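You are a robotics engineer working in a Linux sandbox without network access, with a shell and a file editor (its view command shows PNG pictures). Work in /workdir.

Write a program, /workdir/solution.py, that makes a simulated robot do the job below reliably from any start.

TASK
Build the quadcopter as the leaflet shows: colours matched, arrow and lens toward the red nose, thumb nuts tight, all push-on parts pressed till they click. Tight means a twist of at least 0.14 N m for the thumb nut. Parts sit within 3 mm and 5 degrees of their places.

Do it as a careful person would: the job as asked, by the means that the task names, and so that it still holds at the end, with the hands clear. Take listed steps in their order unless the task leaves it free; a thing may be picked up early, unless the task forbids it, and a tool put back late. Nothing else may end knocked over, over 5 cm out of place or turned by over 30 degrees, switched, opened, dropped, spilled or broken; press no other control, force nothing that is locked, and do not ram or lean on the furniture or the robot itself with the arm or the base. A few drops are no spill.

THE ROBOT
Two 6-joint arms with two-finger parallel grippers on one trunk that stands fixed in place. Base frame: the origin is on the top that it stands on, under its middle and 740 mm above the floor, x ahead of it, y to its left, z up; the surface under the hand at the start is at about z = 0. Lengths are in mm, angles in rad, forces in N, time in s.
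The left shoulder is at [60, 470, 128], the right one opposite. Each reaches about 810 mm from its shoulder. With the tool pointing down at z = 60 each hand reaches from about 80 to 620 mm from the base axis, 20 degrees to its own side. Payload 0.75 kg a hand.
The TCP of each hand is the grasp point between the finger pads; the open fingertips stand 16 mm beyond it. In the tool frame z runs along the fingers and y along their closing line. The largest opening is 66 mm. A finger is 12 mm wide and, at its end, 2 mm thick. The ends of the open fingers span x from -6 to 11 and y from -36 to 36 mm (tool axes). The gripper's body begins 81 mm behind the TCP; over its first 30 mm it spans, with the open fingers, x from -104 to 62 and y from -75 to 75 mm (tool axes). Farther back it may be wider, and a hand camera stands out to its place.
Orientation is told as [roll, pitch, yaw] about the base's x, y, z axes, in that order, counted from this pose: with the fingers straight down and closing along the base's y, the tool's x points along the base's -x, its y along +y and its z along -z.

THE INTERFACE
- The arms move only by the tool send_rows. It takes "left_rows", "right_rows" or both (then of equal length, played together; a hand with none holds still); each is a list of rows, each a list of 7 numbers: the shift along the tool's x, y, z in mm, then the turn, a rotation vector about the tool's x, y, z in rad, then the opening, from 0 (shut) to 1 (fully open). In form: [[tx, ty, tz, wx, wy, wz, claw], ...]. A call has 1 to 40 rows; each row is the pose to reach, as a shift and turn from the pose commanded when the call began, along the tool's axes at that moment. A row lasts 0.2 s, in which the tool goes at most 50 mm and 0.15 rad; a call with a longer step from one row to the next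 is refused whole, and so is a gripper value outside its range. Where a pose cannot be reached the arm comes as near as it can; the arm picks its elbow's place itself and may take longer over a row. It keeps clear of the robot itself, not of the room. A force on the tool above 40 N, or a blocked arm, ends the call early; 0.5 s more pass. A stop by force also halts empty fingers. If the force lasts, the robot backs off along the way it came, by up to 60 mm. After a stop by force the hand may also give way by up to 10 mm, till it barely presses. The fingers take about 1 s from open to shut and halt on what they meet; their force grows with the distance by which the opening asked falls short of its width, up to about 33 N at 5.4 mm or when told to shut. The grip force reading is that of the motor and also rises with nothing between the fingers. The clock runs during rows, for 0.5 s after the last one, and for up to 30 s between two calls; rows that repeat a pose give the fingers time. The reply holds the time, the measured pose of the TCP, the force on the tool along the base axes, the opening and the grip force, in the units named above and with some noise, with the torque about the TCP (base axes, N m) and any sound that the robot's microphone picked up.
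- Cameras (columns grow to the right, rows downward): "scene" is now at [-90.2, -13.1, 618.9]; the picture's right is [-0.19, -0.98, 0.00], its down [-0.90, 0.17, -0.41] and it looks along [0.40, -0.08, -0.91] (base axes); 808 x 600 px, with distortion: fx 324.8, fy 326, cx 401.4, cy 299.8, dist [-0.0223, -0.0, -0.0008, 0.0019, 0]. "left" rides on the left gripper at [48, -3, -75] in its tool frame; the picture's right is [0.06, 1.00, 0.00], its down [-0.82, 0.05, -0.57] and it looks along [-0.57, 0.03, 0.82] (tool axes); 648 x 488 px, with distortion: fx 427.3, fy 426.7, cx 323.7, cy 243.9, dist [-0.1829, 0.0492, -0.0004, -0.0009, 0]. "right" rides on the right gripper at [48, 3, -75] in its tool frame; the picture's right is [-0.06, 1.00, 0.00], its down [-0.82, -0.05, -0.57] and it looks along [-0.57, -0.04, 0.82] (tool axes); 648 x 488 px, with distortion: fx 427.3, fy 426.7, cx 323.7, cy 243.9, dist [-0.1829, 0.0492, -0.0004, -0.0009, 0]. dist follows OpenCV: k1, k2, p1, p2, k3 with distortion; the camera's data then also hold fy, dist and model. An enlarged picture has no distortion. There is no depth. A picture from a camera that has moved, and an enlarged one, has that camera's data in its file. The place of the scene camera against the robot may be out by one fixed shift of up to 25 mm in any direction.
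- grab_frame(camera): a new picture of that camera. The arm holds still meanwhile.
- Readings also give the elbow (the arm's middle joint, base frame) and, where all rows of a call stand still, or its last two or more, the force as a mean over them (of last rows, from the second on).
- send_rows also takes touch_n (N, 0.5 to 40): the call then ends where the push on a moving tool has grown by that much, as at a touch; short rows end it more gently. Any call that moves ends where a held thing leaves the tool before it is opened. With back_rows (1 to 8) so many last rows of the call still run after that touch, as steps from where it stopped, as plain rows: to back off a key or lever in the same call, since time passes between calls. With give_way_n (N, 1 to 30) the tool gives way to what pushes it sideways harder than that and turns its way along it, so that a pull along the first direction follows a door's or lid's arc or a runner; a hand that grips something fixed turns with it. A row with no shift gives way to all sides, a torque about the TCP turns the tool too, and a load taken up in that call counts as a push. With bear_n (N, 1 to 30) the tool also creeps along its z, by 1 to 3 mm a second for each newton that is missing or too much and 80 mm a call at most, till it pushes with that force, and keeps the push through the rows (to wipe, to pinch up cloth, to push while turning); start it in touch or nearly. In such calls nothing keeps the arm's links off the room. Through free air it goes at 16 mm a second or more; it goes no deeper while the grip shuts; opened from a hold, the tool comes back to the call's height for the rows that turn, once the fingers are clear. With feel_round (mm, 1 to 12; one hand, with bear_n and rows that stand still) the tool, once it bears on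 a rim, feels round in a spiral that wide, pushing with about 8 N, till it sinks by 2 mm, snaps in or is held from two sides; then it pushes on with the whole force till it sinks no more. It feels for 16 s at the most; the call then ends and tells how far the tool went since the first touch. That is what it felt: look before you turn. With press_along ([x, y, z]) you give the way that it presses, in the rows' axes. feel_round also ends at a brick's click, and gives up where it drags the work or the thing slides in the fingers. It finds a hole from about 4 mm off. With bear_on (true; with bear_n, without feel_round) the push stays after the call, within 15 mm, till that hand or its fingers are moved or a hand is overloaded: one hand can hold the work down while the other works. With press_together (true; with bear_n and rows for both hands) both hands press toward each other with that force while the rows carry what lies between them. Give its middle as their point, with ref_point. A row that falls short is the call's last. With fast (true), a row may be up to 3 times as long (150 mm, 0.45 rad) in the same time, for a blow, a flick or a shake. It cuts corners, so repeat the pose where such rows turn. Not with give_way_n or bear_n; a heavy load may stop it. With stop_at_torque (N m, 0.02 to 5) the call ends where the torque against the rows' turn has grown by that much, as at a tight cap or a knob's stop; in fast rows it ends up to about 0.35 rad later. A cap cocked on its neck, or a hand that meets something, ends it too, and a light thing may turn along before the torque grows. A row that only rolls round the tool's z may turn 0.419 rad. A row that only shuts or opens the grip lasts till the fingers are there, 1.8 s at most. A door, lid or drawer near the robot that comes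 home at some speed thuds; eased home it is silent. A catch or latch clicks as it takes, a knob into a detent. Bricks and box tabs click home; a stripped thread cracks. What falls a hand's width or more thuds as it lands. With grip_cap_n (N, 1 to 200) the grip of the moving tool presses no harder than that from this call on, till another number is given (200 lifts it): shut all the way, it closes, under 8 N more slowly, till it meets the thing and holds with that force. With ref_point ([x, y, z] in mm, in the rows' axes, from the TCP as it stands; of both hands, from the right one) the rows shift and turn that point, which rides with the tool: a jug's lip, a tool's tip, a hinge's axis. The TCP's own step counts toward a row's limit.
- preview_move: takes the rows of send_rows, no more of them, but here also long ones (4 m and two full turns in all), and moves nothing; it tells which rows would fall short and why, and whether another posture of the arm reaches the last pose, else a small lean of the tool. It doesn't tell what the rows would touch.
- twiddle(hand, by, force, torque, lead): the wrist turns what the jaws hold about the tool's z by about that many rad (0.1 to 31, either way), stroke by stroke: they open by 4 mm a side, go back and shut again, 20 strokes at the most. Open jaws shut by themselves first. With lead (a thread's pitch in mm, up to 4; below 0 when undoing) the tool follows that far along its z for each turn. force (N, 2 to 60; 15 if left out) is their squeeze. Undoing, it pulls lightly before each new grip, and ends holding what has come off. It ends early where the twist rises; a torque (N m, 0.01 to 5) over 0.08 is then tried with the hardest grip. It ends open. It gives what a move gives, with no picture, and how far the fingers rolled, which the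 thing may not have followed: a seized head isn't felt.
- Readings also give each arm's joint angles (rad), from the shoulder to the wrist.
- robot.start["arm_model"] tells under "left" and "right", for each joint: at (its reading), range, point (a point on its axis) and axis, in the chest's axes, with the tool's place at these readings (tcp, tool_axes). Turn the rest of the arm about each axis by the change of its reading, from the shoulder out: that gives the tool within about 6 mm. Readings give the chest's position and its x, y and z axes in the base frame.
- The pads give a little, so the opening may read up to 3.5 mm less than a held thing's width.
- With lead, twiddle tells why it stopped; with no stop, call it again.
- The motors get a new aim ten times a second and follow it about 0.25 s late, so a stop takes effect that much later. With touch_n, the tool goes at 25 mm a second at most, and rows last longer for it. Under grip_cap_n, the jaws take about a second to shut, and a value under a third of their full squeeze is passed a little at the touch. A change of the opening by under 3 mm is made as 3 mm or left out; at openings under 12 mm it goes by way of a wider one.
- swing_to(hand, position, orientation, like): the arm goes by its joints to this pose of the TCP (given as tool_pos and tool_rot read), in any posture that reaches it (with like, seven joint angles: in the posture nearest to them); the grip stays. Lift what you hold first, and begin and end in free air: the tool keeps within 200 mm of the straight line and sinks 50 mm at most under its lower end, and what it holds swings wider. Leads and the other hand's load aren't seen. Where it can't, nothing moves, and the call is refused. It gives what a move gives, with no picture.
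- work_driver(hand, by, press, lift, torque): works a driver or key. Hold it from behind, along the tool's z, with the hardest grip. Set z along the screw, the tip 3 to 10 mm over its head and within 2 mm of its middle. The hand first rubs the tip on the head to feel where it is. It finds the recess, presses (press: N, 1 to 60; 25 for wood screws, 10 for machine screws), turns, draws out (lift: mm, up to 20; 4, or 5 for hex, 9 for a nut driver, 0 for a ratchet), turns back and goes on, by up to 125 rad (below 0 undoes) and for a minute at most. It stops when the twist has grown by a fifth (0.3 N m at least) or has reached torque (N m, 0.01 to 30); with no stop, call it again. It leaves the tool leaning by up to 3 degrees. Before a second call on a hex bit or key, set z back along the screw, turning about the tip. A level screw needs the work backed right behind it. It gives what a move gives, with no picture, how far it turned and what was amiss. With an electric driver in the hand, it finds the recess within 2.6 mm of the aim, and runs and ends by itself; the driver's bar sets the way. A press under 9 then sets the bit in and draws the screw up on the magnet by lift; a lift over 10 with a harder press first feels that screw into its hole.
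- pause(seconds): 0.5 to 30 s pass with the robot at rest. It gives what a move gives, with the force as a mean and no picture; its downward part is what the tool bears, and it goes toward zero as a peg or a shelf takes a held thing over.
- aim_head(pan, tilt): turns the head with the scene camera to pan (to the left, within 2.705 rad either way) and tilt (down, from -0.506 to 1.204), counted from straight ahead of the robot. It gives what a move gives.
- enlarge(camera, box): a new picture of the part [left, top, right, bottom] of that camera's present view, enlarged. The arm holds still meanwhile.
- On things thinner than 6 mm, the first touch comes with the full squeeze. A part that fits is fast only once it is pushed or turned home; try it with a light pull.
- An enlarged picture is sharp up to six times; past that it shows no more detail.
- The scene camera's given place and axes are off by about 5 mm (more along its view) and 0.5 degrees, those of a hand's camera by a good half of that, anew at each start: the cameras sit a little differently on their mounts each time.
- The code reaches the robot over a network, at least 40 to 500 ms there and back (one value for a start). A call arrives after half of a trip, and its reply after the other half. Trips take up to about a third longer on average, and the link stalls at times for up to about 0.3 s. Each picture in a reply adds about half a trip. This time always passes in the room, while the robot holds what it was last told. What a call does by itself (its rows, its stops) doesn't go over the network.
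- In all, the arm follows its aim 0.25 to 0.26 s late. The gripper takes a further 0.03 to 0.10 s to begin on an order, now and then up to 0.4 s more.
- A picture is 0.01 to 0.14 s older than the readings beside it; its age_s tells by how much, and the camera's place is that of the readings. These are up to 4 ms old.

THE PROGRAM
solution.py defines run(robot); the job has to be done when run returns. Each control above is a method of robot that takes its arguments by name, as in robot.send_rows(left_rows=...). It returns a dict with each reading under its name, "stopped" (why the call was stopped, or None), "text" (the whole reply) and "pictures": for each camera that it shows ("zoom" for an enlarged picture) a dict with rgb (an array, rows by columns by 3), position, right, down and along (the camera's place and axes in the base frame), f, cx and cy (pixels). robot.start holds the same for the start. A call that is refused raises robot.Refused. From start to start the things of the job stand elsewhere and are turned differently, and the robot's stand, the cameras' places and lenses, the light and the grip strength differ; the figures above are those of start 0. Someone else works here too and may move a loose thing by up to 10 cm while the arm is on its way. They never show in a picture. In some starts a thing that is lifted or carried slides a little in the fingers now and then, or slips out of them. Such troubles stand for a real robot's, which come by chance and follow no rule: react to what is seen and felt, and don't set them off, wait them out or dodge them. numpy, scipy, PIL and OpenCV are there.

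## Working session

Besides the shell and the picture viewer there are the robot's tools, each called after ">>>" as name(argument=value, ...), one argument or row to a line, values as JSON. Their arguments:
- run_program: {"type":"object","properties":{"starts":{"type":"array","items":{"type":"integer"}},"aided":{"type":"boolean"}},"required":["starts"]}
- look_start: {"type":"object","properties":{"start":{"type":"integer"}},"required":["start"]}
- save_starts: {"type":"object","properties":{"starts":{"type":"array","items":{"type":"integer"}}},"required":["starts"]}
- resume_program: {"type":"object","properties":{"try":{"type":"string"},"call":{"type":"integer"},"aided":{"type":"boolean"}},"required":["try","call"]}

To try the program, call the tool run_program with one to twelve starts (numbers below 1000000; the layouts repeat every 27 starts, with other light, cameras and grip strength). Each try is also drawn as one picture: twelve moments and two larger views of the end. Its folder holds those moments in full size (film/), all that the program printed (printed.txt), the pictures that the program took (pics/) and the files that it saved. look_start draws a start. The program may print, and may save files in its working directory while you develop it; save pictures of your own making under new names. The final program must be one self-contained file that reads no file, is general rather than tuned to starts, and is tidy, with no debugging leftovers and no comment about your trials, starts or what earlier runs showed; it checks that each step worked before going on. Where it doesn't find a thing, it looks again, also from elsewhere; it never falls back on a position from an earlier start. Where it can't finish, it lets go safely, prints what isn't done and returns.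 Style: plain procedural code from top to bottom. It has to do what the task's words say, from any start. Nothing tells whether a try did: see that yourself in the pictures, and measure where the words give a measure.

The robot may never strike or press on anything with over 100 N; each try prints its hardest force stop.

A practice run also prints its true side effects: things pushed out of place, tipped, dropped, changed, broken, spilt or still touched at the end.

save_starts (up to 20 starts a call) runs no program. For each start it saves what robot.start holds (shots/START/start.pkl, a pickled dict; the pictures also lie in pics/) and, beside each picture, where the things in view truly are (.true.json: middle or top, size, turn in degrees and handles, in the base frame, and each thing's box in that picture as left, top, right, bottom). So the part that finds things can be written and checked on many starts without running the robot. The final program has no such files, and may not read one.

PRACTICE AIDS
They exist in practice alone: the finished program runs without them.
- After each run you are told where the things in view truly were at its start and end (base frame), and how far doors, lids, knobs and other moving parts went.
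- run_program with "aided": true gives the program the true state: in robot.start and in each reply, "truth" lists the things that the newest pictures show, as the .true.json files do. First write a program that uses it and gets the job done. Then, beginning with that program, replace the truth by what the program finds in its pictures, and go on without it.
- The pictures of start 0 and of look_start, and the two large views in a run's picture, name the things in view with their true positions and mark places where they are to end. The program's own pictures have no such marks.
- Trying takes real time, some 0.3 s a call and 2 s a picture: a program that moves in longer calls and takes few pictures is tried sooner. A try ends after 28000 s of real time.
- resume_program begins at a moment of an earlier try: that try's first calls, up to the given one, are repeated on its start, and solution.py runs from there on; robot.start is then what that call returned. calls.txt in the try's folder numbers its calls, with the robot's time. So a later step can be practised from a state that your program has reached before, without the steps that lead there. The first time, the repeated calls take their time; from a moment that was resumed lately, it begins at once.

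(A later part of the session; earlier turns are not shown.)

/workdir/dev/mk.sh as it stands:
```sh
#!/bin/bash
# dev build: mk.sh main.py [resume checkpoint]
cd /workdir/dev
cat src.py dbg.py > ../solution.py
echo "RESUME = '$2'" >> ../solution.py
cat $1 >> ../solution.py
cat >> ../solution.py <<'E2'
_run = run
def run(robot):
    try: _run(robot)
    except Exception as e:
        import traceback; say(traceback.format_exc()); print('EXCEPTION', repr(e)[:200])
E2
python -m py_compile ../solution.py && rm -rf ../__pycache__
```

>>> run_program(
  starts=[1,2,3,5,6,9,10,12,14,16,20,23],
  aided=true,
)

```text
start 1: the program ran to its end; ended at 99 s after 56 calls; force stops 0; side effects: none; picture: runs/058_start1/film.png
truly, at the start (base frame, mm): drone body middle [352.0, -26.0, 15.0], turned -50.0 degrees; motor arm middle [79.0, 130.0, 19.0], turned 115.0 degrees; motor arm middle [104.0, 274.0, 19.0], turned 86.0 degrees; motor arm middle [234.0, 259.0, 19.0], turned 62.0 degrees; motor arm middle [345.0, 328.0, 19.0], turned 56.0 degrees; top deck middle [284.0, 494.0, 7.0], turned -38.0 degrees; flight controller middle [196.0, -76.0, 7.0], turned -46.0 degrees; canopy middle [305.0, 102.0, 12.0], turned 135.0 degrees; battery pack middle [220.0, -264.0, 13.0], turned -51.0 degrees; drone camera middle [220.0, -188.0, 11.0], turned -21.0 degrees; antenna middle [304.0, 178.0, 8.0], turned -121.0 degrees; propeller middle [360.0, -151.0, 9.0], turned 156.0 degrees; propeller middle [383.0, -439.0, 9.0], turned 142.0 degrees; propeller middle [498.0, -220.0, 9.0], turned -175.0 degrees; propeller middle [494.0, -328.0, 9.0], turned -160.0 degrees; thumb nut middle [77.0, -48.0, 7.0], turned 154.0 degrees
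truly, at the end (base frame, mm): drone body middle [352.0, -26.0, 15.0], turned -50.0 degrees; motor arm middle [79.0, 130.0, 19.0], turned 115.0 degrees; motor arm middle [104.0, 274.0, 19.0], turned 86.0 degrees; motor arm middle [203.0, 210.0, 19.0], turned 61.0 degrees; motor arm middle [345.0, 328.0, 19.0], turned 56.0 degrees; top deck middle [284.0, 494.0, 7.0], turned -38.0 degrees; flight controller middle [196.0, -76.0, 7.0], turned -46.0 degrees; canopy middle [305.0, 102.0, 12.0], turned 135.0 degrees; battery pack middle [220.0, -264.0, 13.0], turned -51.0 degrees; drone camera middle [220.0, -188.0, 11.0], turned -21.0 degrees; antenna middle [304.0, 178.0, 8.0], turned -121.0 degrees; propeller middle [360.0, -151.0, 9.0], turned 156.0 degrees; propeller middle [383.0, -439.0, 9.0], turned 142.0 degrees; propeller middle [498.0, -220.0, 9.0], turned -175.0 degrees; propeller middle [494.0, -328.0, 9.0], turned -160.0 degrees; thumb nut middle [77.0, -48.0, 7.0], turned 154.0 degrees
EXCEPTION NameError("name 'truth_near' is not defined")

start 2: the program ran to its end; ended at 111 s after 61 calls; force stops 0; side effects: none; picture: runs/058_start2/film.png
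truly, at the start (base frame, mm): drone body middle [241.0, 65.0, 15.0], turned 85.0 degrees; motor arm middle [187.0, 228.0, 19.0], turned 56.0 degrees; motor arm middle [260.0, 350.0, 19.0], turned 94.0 degrees; motor arm middle [386.0, 152.0, 19.0], turned 118.0 degrees; motor arm middle [373.0, 395.0, 19.0], turned 106.0 degrees; top deck middle [526.0, 269.0, 7.0], turned -78.0 degrees; flight controller middle [440.0, -226.0, 7.0], turned 171.0 degrees; canopy middle [495.0, -159.0, 12.0], turned 60.0 degrees; battery pack middle [282.0, -355.0, 13.0], turned 117.0 degrees; drone camera middle [217.0, -310.0, 11.0], turned -178.0 degrees; antenna middle [276.0, 226.0, 8.0], turned 139.0 degrees; propeller middle [417.0, -98.0, 9.0], turned -102.0 degrees; propeller middle [484.0, -390.0, 9.0], turned 3.0 degrees; propeller middle [471.0, 7.0, 9.0], turned 140.0 degrees; propeller middle [300.0, -161.0, 9.0], turned -70.0 degrees; thumb nut middle [320.0, -36.0, 7.0], turned 15.0 degrees
truly, at the end (base frame, mm): drone body middle [241.0, 65.0, 15.0], turned 85.0 degrees; motor arm middle [187.0, 228.0, 19.0], turned 56.0 degrees; motor arm middle [353.0, 281.0, 19.0], turned -1.0 degrees; motor arm middle [386.0, 152.0, 19.0], turned 118.0 degrees; motor arm middle [373.0, 395.0, 19.0], turned 106.0 degrees; top deck middle [526.0, 269.0, 7.0], turned -78.0 degrees; flight controller middle [440.0, -226.0, 7.0], turned 171.0 degrees; canopy middle [495.0, -159.0, 12.0], turned 60.0 degrees; battery pack middle [282.0, -355.0, 13.0], turned 117.0 degrees; drone camera middle [217.0, -310.0, 11.0], turned -178.0 degrees; antenna middle [276.0, 226.0, 8.0], turned 139.0 degrees; propeller middle [417.0, -98.0, 9.0], turned -102.0 degrees; propeller middle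 [484.0, -390.0, 9.0], turned 3.0 degrees; propeller middle [471.0, 7.0, 9.0], turned 140.0 degrees; propeller middle [300.0, -161.0, 9.0], turned -70.0 degrees; thumb nut middle [271.0, -290.0, 7.0], turned -7.0 degrees
EXCEPTION NameError("name 'truth_near' is not defined")

start 3: the program ran to its end; ended at 99 s after 55 calls; force stops 0; side effects: none; picture: runs/058_start3/film.png
truly, at the start (base frame, mm): drone body middle [225.0, 38.0, 15.0], turned 42.0 degrees; motor arm middle [202.0, 180.0, 19.0], turned 113.0 degrees; motor arm middle [229.0, 308.0, 19.0], turned 89.0 degrees; motor arm middle [290.0, 207.0, 19.0], turned 72.0 degrees; motor arm middle [324.0, 371.0, 19.0], turned 93.0 degrees; top deck middle [438.0, 190.0, 7.0], turned -147.0 degrees; flight controller middle [489.0, -46.0, 7.0], turned 134.0 degrees; canopy middle [352.0, -90.0, 12.0], turned -158.0 degrees; battery pack middle [398.0, -353.0, 13.0], turned 134.0 degrees; propeller middle [393.0, -264.0, 9.0], turned 124.0 degrees; propeller middle [270.0, -360.0, 9.0], turned -36.0 degrees; propeller middle [398.0, -468.0, 9.0], turned -75.0 degrees; thumb nut middle [284.0, -133.0, 7.0], turned 174.0 degrees; thumb nut middle [341.0, 28.0, 7.0], turned -51.0 degrees; thumb nut middle [560.0, -327.0, 7.0], turned 27.0 degrees; thumb nut middle [345.0, -19.0, 7.0], turned 53.0 degrees
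truly, at the end (base frame, mm): drone body middle [225.0, 38.0, 15.0], turned 42.0 degrees; motor arm middle [202.0, 180.0, 19.0], turned 113.0 degrees; motor arm middle [208.0, 233.0, 11.0], turned 161.0 degrees; motor arm middle [290.0, 207.0, 19.0], turned 72.0 degrees; motor arm middle [324.0, 371.0, 19.0], turned 93.0 degrees; top deck middle [438.0, 190.0, 7.0], turned -147.0 degrees; canopy middle [352.0, -90.0, 12.0], turned -158.0 degrees; battery pack middle [398.0, -353.0, 13.0], turned 134.0 degrees; antenna middle [498.0, 314.0, 8.0], turned -171.0 degrees; propeller middle [393.0, -264.0, 9.0], turned 124.0 degrees; propeller middle [270.0, -360.0, 9.0], turned -36.0 degrees; propeller middle [398.0, -468.0, 9.0], turned -75.0 degrees; propeller middle [171.0, -149.0, 9.0], turned -36.0 degrees; thumb nut middle [284.0, -133.0, 7.0], turned 174.0 degrees; thumb nut middle [341.0, 28.0, 7.0], turned -51.0 degrees; thumb nut middle [560.0, -327.0, 7.0], turned 27.0 degrees
EXCEPTION NameError("name 'truth_near' is not defined")

start 5: the program ran to its end; ended at 105 s after 56 calls; force stops 0; side effects: none; picture: runs/058_start5/film.png
truly, at the start (base frame, mm): drone body middle [237.0, -91.0, 15.0], turned 45.0 degrees; motor arm middle [141.0, 107.0, 19.0], turned 118.0 degrees; motor arm middle [105.0, 271.0, 19.0], turned 51.0 degrees; motor arm middle [210.0, 221.0, 19.0], turned 93.0 degrees; motor arm middle [328.0, 345.0, 19.0], turned 123.0 degrees; top deck middle [396.0, 145.0, 7.0], turned 137.0 degrees; flight controller middle [400.0, -2.0, 7.0], turned -59.0 degrees; canopy middle [307.0, -502.0, 12.0], turned 0.0 degrees; battery pack middle [243.0, -403.0, 13.0], turned 128.0 degrees; drone camera middle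 [178.0, -398.0, 11.0], turned -6.0 degrees; antenna middle [211.0, 80.0, 8.0], turned 128.0 degrees; propeller middle [429.0, -238.0, 9.0], turned -31.0 degrees; propeller middle [496.0, -340.0, 9.0], turned 105.0 degrees; propeller middle [215.0, -317.0, 9.0], turned 31.0 degrees; propeller middle [397.0, -128.0, 9.0], turned -151.0 degrees; thumb nut middle [335.0, -232.0, 7.0], turned -135.0 degrees
truly, at the end (base frame, mm): drone body middle [237.0, -91.0, 15.0], turned 45.0 degrees; motor arm middle [141.0, 107.0, 19.0], turned 118.0 degrees; motor arm middle [105.0, 271.0, 19.0], turned 51.0 degrees; motor arm middle [206.0, 169.0, 19.0], turned 97.0 degrees; motor arm middle [328.0, 345.0, 19.0], turned 123.0 degrees; top deck middle [396.0, 145.0, 7.0], turned 137.0 degrees; flight controller middle [400.0, -2.0, 7.0], turned -59.0 degrees; canopy middle [307.0, -502.0, 12.0], turned 0.0 degrees; battery pack middle [243.0, -403.0, 13.0], turned 128.0 degrees; drone camera middle [178.0, -398.0, 11.0], turned -6.0 degrees; antenna middle [211.0, 80.0, 8.0], turned 128.0 degrees; propeller middle [429.0, -238.0, 9.0], turned -31.0 degrees; propeller middle [496.0, -340.0, 9.0], turned 105.0 degrees; propeller middle [215.0, -317.0, 9.0], turned 31.0 degrees; propeller middle [397.0, -128.0, 9.0], turned -151.0 degrees; thumb nut middle [335.0, -232.0, 7.0], turned -135.0 degrees
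EXCEPTION NameError("name 'truth_near' is not defined")

start 6: the program ran to its end; ended at 92 s after 56 calls; force stops 0; side effects: none; picture: runs/058_start6/film.png
truly, at the start (base frame, mm): drone body middle [212.0, 16.0, 15.0], turned -85.0 degrees; motor arm middle [233.0, 154.0, 19.0], turned 109.0 degrees; motor arm middle [233.0, 271.0, 19.0], turned 72.0 degrees; motor arm middle [424.0, 152.0, 19.0], turned 57.0 degrees; motor arm middle [292.0, 193.0, 19.0], turned 87.0 degrees; top deck middle [462.0, 294.0, 7.0], turned -74.0 degrees; flight controller middle [370.0, 10.0, 7.0], turned 137.0 degrees; canopy middle [411.0, -189.0, 12.0], turned -28.0 degrees; battery pack middle [128.0, -91.0, 13.0], turned -59.0 degrees; drone camera middle [273.0, -497.0, 11.0], turned -66.0 degrees; antenna middle [152.0, 147.0, 8.0], turned -19.0 degrees; propeller middle [215.0, -313.0, 9.0], turned 119.0 degrees; propeller middle [283.0, -170.0, 9.0], turned -122.0 degrees; propeller middle [315.0, -305.0, 9.0], turned 63.0 degrees; propeller middle [423.0, -548.0, 9.0], turned -36.0 degrees; thumb nut middle [312.0, -43.0, 7.0], turned 44.0 degrees
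truly, at the end (base frame, mm): drone body middle [212.0, 16.0, 15.0], turned -85.0 degrees; motor arm middle [233.0, 153.0, 19.0], turned 109.0 degrees; motor arm middle [193.0, 241.0, 12.0], turned 67.0 degrees; motor arm middle [424.0, 152.0, 19.0], turned 57.0 degrees; motor arm middle [292.0, 193.0, 19.0], turned 87.0 degrees; top deck middle [462.0, 294.0, 7.0], turned -74.0 degrees; flight controller middle [370.0, 10.0, 7.0], turned 137.0 degrees; canopy middle [411.0, -189.0, 12.0], turned -28.0 degrees; battery pack middle [128.0, -91.0, 13.0], turned -59.0 degrees; drone camera middle [273.0, -497.0, 11.0], turned -66.0 degrees; antenna middle [152.0, 147.0, 8.0], turned -19.0 degrees; propeller middle [215.0, -313.0, 9.0], turned 119.0 degrees; propeller middle [283.0, -170.0, 9.0], turned -122.0 degrees; propeller middle [315.0, -305.0, 9.0], turned 63.0 degrees; propeller middle [423.0, -548.0, 9.0], turned -36.0 degrees; thumb nut middle [312.0, -43.0, 7.0], turned 44.0 degrees
EXCEPTION NameError("name 'truth_near' is not defined")

start 9: the program ran to its end; ended at 96 s after 56 calls; force stops 0; side effects: none; picture: runs/058_start9/film.png
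truly, at the start (base frame, mm): drone body middle [332.0, 91.0, 15.0], turned -95.0 degrees; motor arm middle [316.0, 237.0, 19.0], turned 104.0 degrees; top deck middle [424.0, 288.0, 7.0], turned -161.0 degrees; flight controller middle [373.0, -32.0, 7.0], turned 170.0 degrees; battery pack middle [346.0, -321.0, 13.0], turned 126.0 degrees; drone camera middle [305.0, -104.0, 11.0], turned -120.0 degrees; propeller middle [427.0, -115.0, 9.0], turned -101.0 degrees; propeller middle [283.0, -422.0, 9.0], turned 77.0 degrees; propeller middle [493.0, -244.0, 9.0], turned -95.0 degrees; thumb nut middle [469.0, 95.0, 7.0], turned 38.0 degrees; thumb nut middle [452.0, -275.0, 7.0], turned 158.0 degrees; thumb nut middle [394.0, -267.0, 7.0], turned -12.0 degrees; quadcopter leaflet middle [614.0, 49.0, 133.0], turned -91.0 degrees
truly, at the end (base frame, mm): drone body middle [332.0, 91.0, 15.0], turned -95.0 degrees; motor arm middle [183.0, 265.0, 19.0], turned 109.0 degrees; motor arm middle [217.0, 373.0, 19.0], turned 87.0 degrees; motor arm middle [317.0, 236.0, 19.0], turned 104.0 degrees; motor arm middle [291.0, 296.0, 12.0], turned 20.0 degrees; top deck middle [424.0, 288.0, 7.0], turned -161.0 degrees; flight controller middle [373.0, -32.0, 7.0], turned 170.0 degrees; canopy middle [519.0, -396.0, 12.0], turned -75.0 degrees; battery pack middle [346.0, -321.0, 13.0], turned 126.0 degrees; antenna middle [107.0, 79.0, 8.0], turned -144.0 degrees; propeller middle [283.0, -422.0, 9.0], turned 77.0 degrees; thumb nut middle [452.0, -275.0, 7.0], turned 158.0 degrees; thumb nut middle [394.0, -267.0, 7.0], turned -12.0 degrees
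EXCEPTION NameError("name 'truth_near' is not defined")

start 10: the program ran to its end; ended at 117 s after 59 calls; force stops 0; side effects: none; picture: runs/058_start10/film.png
truly, at the start (base frame, mm): drone body middle [294.0, -59.0, 15.0], turned -9.0 degrees; motor arm middle [222.0, 131.0, 19.0], turned 109.0 degrees; motor arm middle [228.0, 254.0, 19.0], turned 115.0 degrees; motor arm middle [399.0, 94.0, 19.0], turned 101.0 degrees; motor arm middle [319.0, 315.0, 19.0], turned 110.0 degrees; top deck middle [455.0, 350.0, 7.0], turned -151.0 degrees; flight controller middle [48.0, -228.0, 7.0], turned 27.0 degrees; canopy middle [349.0, -578.0, 12.0], turned 22.0 degrees; battery pack middle [445.0, -190.0, 13.0], turned 7.0 degrees; drone camera middle [132.0, -312.0, 11.0], turned 47.0 degrees; propeller middle [414.0, -86.0, 9.0], turned -155.0 degrees; propeller middle [485.0, -339.0, 9.0], turned -107.0 degrees; propeller middle [504.0, 46.0, 9.0], turned -89.0 degrees; propeller middle [219.0, -470.0, 9.0], turned 143.0 degrees; quadcopter leaflet middle [642.0, -45.0, 133.0], turned -92.0 degrees
truly, at the end (base frame, mm): drone body middle [294.0, -59.0, 15.0], turned -9.0 degrees; motor arm middle [222.0, 131.0, 19.0], turned 109.0 degrees; motor arm middle [228.0, 254.0, 19.0], turned 115.0 degrees; motor arm middle [399.0, 94.0, 19.0], turned 101.0 degrees; motor arm middle [336.0, 274.0, 19.0], turned 112.0 degrees; top deck middle [455.0, 350.0, 7.0], turned -151.0 degrees; flight controller middle [48.0, -228.0, 7.0], turned 27.0 degrees; canopy middle [349.0, -578.0, 12.0], turned 22.0 degrees; battery pack middle [445.0, -190.0, 13.0], turned 7.0 degrees; drone camera middle [132.0, -312.0, 11.0], turned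 47.0 degrees; antenna middle [182.0, 363.0, 8.0], turned 25.0 degrees; propeller middle [414.0, -86.0, 9.0], turned -155.0 degrees; propeller middle [485.0, -339.0, 9.0], turned -107.0 degrees; propeller middle [504.0, 46.0, 9.0], turned -89.0 degrees; propeller middle [219.0, -470.0, 9.0], turned 143.0 degrees; thumb nut middle [157.0, 55.0, 7.0], turned -2.0 degrees
EXCEPTION NameError("name 'truth_near' is not defined")

start 12: the program ran to its end; ended at 97 s after 59 calls; force stops 0; side effects: none; picture: runs/058_start12/film.png
truly, at the start (base frame, mm): drone body middle [298.0, -19.0, 15.0], turned -4.0 degrees; motor arm middle [231.0, 262.0, 19.0], turned 76.0 degrees; motor arm middle [261.0, 378.0, 19.0], turned 95.0 degrees; motor arm middle [342.0, 220.0, 19.0], turned 108.0 degrees; motor arm middle [348.0, 383.0, 19.0], turned 83.0 degrees; top deck middle [481.0, 304.0, 7.0], turned -84.0 degrees; flight controller middle [270.0, 177.0, 7.0], turned 121.0 degrees; canopy middle [450.0, -213.0, 12.0], turned -56.0 degrees; battery pack middle [158.0, -308.0, 13.0], turned 179.0 degrees; drone camera middle [281.0, -277.0, 11.0], turned 120.0 degrees; antenna middle [297.0, 482.0, 8.0], turned 162.0 degrees; propeller middle [418.0, 14.0, 9.0], turned -106.0 degrees; propeller middle [415.0, -367.0, 9.0], turned 177.0 degrees; propeller middle [321.0, -147.0, 9.0], turned -49.0 degrees; propeller middle [510.0, -373.0, 9.0], turned 66.0 degrees; thumb nut middle [161.0, -365.0, 7.0], turned 23.0 degrees
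truly, at the end (base frame, mm): drone body middle [298.0, -19.0, 15.0], turned -4.0 degrees; motor arm middle [231.0, 262.0, 19.0], turned 76.0 degrees; motor arm middle [261.0, 378.0, 19.0], turned 95.0 degrees; motor arm middle [342.0, 220.0, 19.0], turned 108.0 degrees; motor arm middle [306.0, 341.0, 12.0], turned 95.0 degrees; top deck middle [481.0, 304.0, 7.0], turned -84.0 degrees; flight controller middle [270.0, 177.0, 7.0], turned 121.0 degrees; canopy middle [450.0, -213.0, 12.0], turned -56.0 degrees; battery pack middle [158.0, -308.0, 13.0], turned 179.0 degrees; drone camera middle [281.0, -277.0, 11.0], turned 120.0 degrees; antenna middle [297.0, 482.0, 8.0], turned 162.0 degrees; propeller middle [418.0, 14.0, 9.0], turned -106.0 degrees; propeller middle [415.0, -367.0, 9.0], turned 177.0 degrees; propeller middle [321.0, -147.0, 9.0], turned -49.0 degrees; propeller middle [510.0, -373.0, 9.0], turned 66.0 degrees; thumb nut middle [161.0, -365.0, 7.0], turned 23.0 degrees
EXCEPTION NameError("name 'truth_near' is not defined")

start 14: the program ran to its end; ended at 94 s after 56 calls; force stops 0; side effects: none; picture: runs/058_start14/film.png
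truly, at the start (base frame, mm): drone body middle [304.0, -41.0, 15.0], turned 10.0 degrees; motor arm middle [167.0, 207.0, 19.0], turned 99.0 degrees; motor arm middle [168.0, 342.0, 19.0], turned 53.0 degrees; motor arm middle [326.0, 216.0, 19.0], turned 117.0 degrees; motor arm middle [270.0, 377.0, 19.0], turned 88.0 degrees; top deck middle [389.0, 378.0, 7.0], turned -8.0 degrees; flight controller middle [154.0, 124.0, 7.0], turned -131.0 degrees; canopy middle [135.0, 31.0, 12.0], turned 179.0 degrees; battery pack middle [144.0, -222.0, 13.0], turned -87.0 degrees; drone camera middle [487.0, -179.0, 11.0], turned 125.0 degrees; antenna middle [281.0, 454.0, 8.0], turned 98.0 degrees; propeller middle [146.0, -87.0, 9.0], turned -113.0 degrees; propeller middle [272.0, -244.0, 9.0], turned 33.0 degrees; propeller middle [445.0, -5.0, 9.0], turned -141.0 degrees; propeller middle [647.0, -303.0, 9.0], turned 49.0 degrees; thumb nut middle [488.0, 151.0, 7.0], turned 155.0 degrees
truly, at the end (base frame, mm): drone body middle [304.0, -41.0, 15.0], turned 10.0 degrees; motor arm middle [167.0, 207.0, 19.0], turned 99.0 degrees; motor arm middle [168.0, 342.0, 19.0], turned 53.0 degrees; motor arm middle [330.0, 179.0, 12.0], turned 150.0 degrees; motor arm middle [270.0, 377.0, 19.0], turned 88.0 degrees; top deck middle [389.0, 378.0, 7.0], turned -8.0 degrees; flight controller middle [154.0, 124.0, 7.0], turned -131.0 degrees; canopy middle [135.0, 31.0, 12.0], turned 179.0 degrees; battery pack middle [144.0, -222.0, 13.0], turned -87.0 degrees; drone camera middle [487.0, -179.0, 11.0], turned 125.0 degrees; antenna middle [281.0, 454.0, 8.0], turned 98.0 degrees; propeller middle [146.0, -87.0, 9.0], turned -113.0 degrees; propeller middle [272.0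, -244.0, 9.0], turned 33.0 degrees; propeller middle [445.0, -5.0, 9.0], turned -141.0 degrees; propeller middle [647.0, -303.0, 9.0], turned 49.0 degrees; thumb nut middle [488.0, 151.0, 7.0], turned 155.0 degrees
EXCEPTION NameError("name 'truth_near' is not defined")

start 16: the program ran to its end; ended at 107 s after 56 calls; force stops 0; side effects: none; picture: runs/058_start16/film.png
truly, at the start (base frame, mm): drone body middle [404.0, 0.0, 15.0], turned 164.0 degrees; motor arm middle [259.0, 138.0, 19.0], turned 82.0 degrees; motor arm middle [373.0, 276.0, 19.0], turned 90.0 degrees; motor arm middle [362.0, 160.0, 19.0], turned 68.0 degrees; motor arm middle [280.0, 291.0, 19.0], turned 66.0 degrees; top deck middle [510.0, 255.0, 7.0], turned 145.0 degrees; flight controller middle [199.0, -347.0, 7.0], turned 68.0 degrees; canopy middle [80.0, -128.0, 12.0], turned -146.0 degrees; battery pack middle [284.0, -2.0, 13.0], turned 172.0 degrees; drone camera middle [186.0, -207.0, 11.0], turned 15.0 degrees; propeller middle [331.0, -383.0, 9.0], turned -150.0 degrees; propeller middle [373.0, -196.0, 9.0], turned 161.0 degrees; propeller middle [490.0, -312.0, 9.0], turned -73.0 degrees; propeller middle [614.0, -347.0, 9.0], turned -25.0 degrees; thumb nut middle [365.0, -143.0, 7.0], turned 73.0 degrees; thumb nut middle [434.0, -292.0, 7.0], turned 144.0 degrees
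truly, at the end (base frame, mm): drone body middle [404.0, 0.0, 15.0], turned 164.0 degrees; motor arm middle [259.0, 138.0, 19.0], turned 82.0 degrees; motor arm middle [373.0, 276.0, 19.0], turned 90.0 degrees; motor arm middle [362.0, 160.0, 19.0], turned 68.0 degrees; motor arm middle [247.0, 244.0, 12.0], turned 53.0 degrees; top deck middle [510.0, 255.0, 7.0], turned 145.0 degrees; flight controller middle [199.0, -347.0, 7.0], turned 68.0 degrees; canopy middle [80.0, -128.0, 12.0], turned -146.0 degrees; battery pack middle [284.0, -2.0, 13.0], turned 172.0 degrees; drone camera middle [186.0, -207.0, 11.0], turned 15.0 degrees; propeller middle [331.0, -383.0, 9.0], turned -150.0 degrees; propeller middle [373.0, -196.0, 9.0], turned 161.0 degrees; propeller middle [490.0, -312.0, 9.0], turned -73.0 degrees; propeller middle [614.0, -347.0, 9.0], turned -25.0 degrees; thumb nut middle [365.0, -143.0, 7.0], turned 73.0 degrees; thumb nut middle [434.0, -292.0, 7.0], turned 144.0 degrees
EXCEPTION NameError("name 'truth_near' is not defined")

start 20: the program ran to its end; ended at 103 s after 57 calls; force stops 0; side effects: none; picture: runs/058_start20/film.png
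truly, at the start (base frame, mm): drone body middle [323.0, 6.0, 15.0], turned -158.0 degrees; motor arm middle [144.0, 153.0, 19.0], turned 68.0 degrees; motor arm middle [180.0, 291.0, 19.0], turned 108.0 degrees; motor arm middle [420.0, 169.0, 19.0], turned 55.0 degrees; motor arm middle [294.0, 279.0, 19.0], turned 74.0 degrees; top deck middle [478.0, 384.0, 7.0], turned 151.0 degrees; flight controller middle [328.0, -163.0, 7.0], turned 161.0 degrees; canopy middle [198.0, -127.0, 12.0], turned -172.0 degrees; battery pack middle [439.0, -23.0, 13.0], turned 26.0 degrees; drone camera middle [224.0, -376.0, 11.0], turned -102.0 degrees; propeller middle [101.0, -231.0, 9.0], turned -15.0 degrees; propeller middle [382.0, -367.0, 9.0], turned 23.0 degrees; propeller middle [422.0, -206.0, 9.0], turned 65.0 degrees; propeller middle [580.0, -387.0, 9.0], turned -62.0 degrees; thumb nut middle [329.0, 191.0, 7.0], turned 81.0 degrees; thumb nut middle [293.0, -428.0, 7.0], turned 152.0 degrees
truly, at the end (base frame, mm): drone body middle [323.0, 6.0, 15.0], turned -158.0 degrees; motor arm middle [144.0, 153.0, 19.0], turned 68.0 degrees; motor arm middle [180.0, 291.0, 19.0], turned 108.0 degrees; motor arm middle [352.0, 119.0, 12.0], turned 101.0 degrees; motor arm middle [294.0, 279.0, 19.0], turned 74.0 degrees; top deck middle [478.0, 384.0, 7.0], turned 151.0 degrees; flight controller middle [328.0, -163.0, 7.0], turned 161.0 degrees; canopy middle [198.0, -127.0, 12.0], turned -172.0 degrees; battery pack middle [439.0, -23.0, 13.0], turned 26.0 degrees; drone camera middle [224.0, -376.0, 11.0], turned -102.0 degrees; antenna middle [235.0, 162.0, 8.0], turned 108.0 degrees; propeller middle [101.0, -231.0, 9.0], turned -15.0 degrees; propeller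 middle [382.0, -367.0, 9.0], turned 23.0 degrees; propeller middle [422.0, -206.0, 9.0], turned 65.0 degrees; propeller middle [580.0, -387.0, 9.0], turned -62.0 degrees; thumb nut middle [329.0, 191.0, 7.0], turned 81.0 degrees
EXCEPTION NameError("name 'truth_near' is not defined")

start 23: the program ran to its end; ended at 94 s after 58 calls; force stops 0; side effects: none; picture: runs/058_start23/film.png
truly, at the start (base frame, mm): drone body middle [333.0, -66.0, 15.0], turned 2.0 degrees; motor arm middle [220.0, 169.0, 19.0], turned 56.0 degrees; motor arm middle [255.0, 317.0, 19.0], turned 88.0 degrees; motor arm middle [426.0, 170.0, 19.0], turned 79.0 degrees; motor arm middle [352.0, 211.0, 19.0], turned 73.0 degrees; top deck middle [458.0, 25.0, 7.0], turned 0.0 degrees; flight controller middle [225.0, 26.0, 7.0], turned -111.0 degrees; battery pack middle [271.0, -341.0, 13.0], turned 143.0 degrees; drone camera middle [531.0, -275.0, 11.0], turned -83.0 degrees; propeller middle [142.0, -208.0, 9.0], turned -80.0 degrees; propeller middle [441.0, -291.0, 9.0], turned 84.0 degrees; propeller middle [361.0, -236.0, 9.0], turned 31.0 degrees; propeller middle [497.0, -413.0, 9.0], turned 67.0 degrees; thumb nut middle [275.0, -417.0, 7.0], turned -35.0 degrees; thumb nut middle [304.0, -504.0, 7.0], turned 93.0 degrees; thumb nut middle [340.0, -355.0, 7.0], turned -61.0 degrees
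truly, at the end (base frame, mm): drone body middle [333.0, -66.0, 15.0], turned 2.0 degrees; motor arm middle [220.0, 169.0, 19.0], turned 56.0 degrees; motor arm middle [255.0, 317.0, 19.0], turned 88.0 degrees; motor arm middle [426.0, 170.0, 19.0], turned 79.0 degrees; motor arm middle [337.0, 91.0, 12.0], turned 59.0 degrees; top deck middle [458.0, 25.0, 7.0], turned 0.0 degrees; flight controller middle [225.0, 26.0, 7.0], turned -111.0 degrees; canopy middle [427.0, -111.0, 12.0], turned 28.0 degrees; antenna middle [286.0, 64.0, 8.0], turned 176.0 degrees; propeller middle [142.0, -208.0, 9.0], turned -80.0 degrees; propeller middle [441.0, -291.0, 9.0], turned 84.0 degrees; propeller middle [361.0, -236.0, 9.0], turned 31.0 degrees; propeller middle [497.0, -413.0, 9.0], turned 67.0 degrees; thumb nut middle [304.0, -504.0, 7.0], turned 93.0 degrees; thumb nut middle [340.0, -355.0, 7.0], turned -61.0 degrees; thumb nut middle [208.0, -144.0, 7.0], turned -118.0 degrees
EXCEPTION NameError("name 'truth_near' is not defined")
```

```bash
cd /workdir/dev; sed -n '/^def truth_near/,/^def run/p' x25.py | head -3 >> dbg.py; ./mk.sh x26.py; python -m pyflakes ../solution.py 2>&1 | head; rm -rf ../runs/058*; df -h /workdir | tail -1
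```

```text
python3.13: No module named pyflakes
/dev/vda        252G   18G   64G  22% /
```

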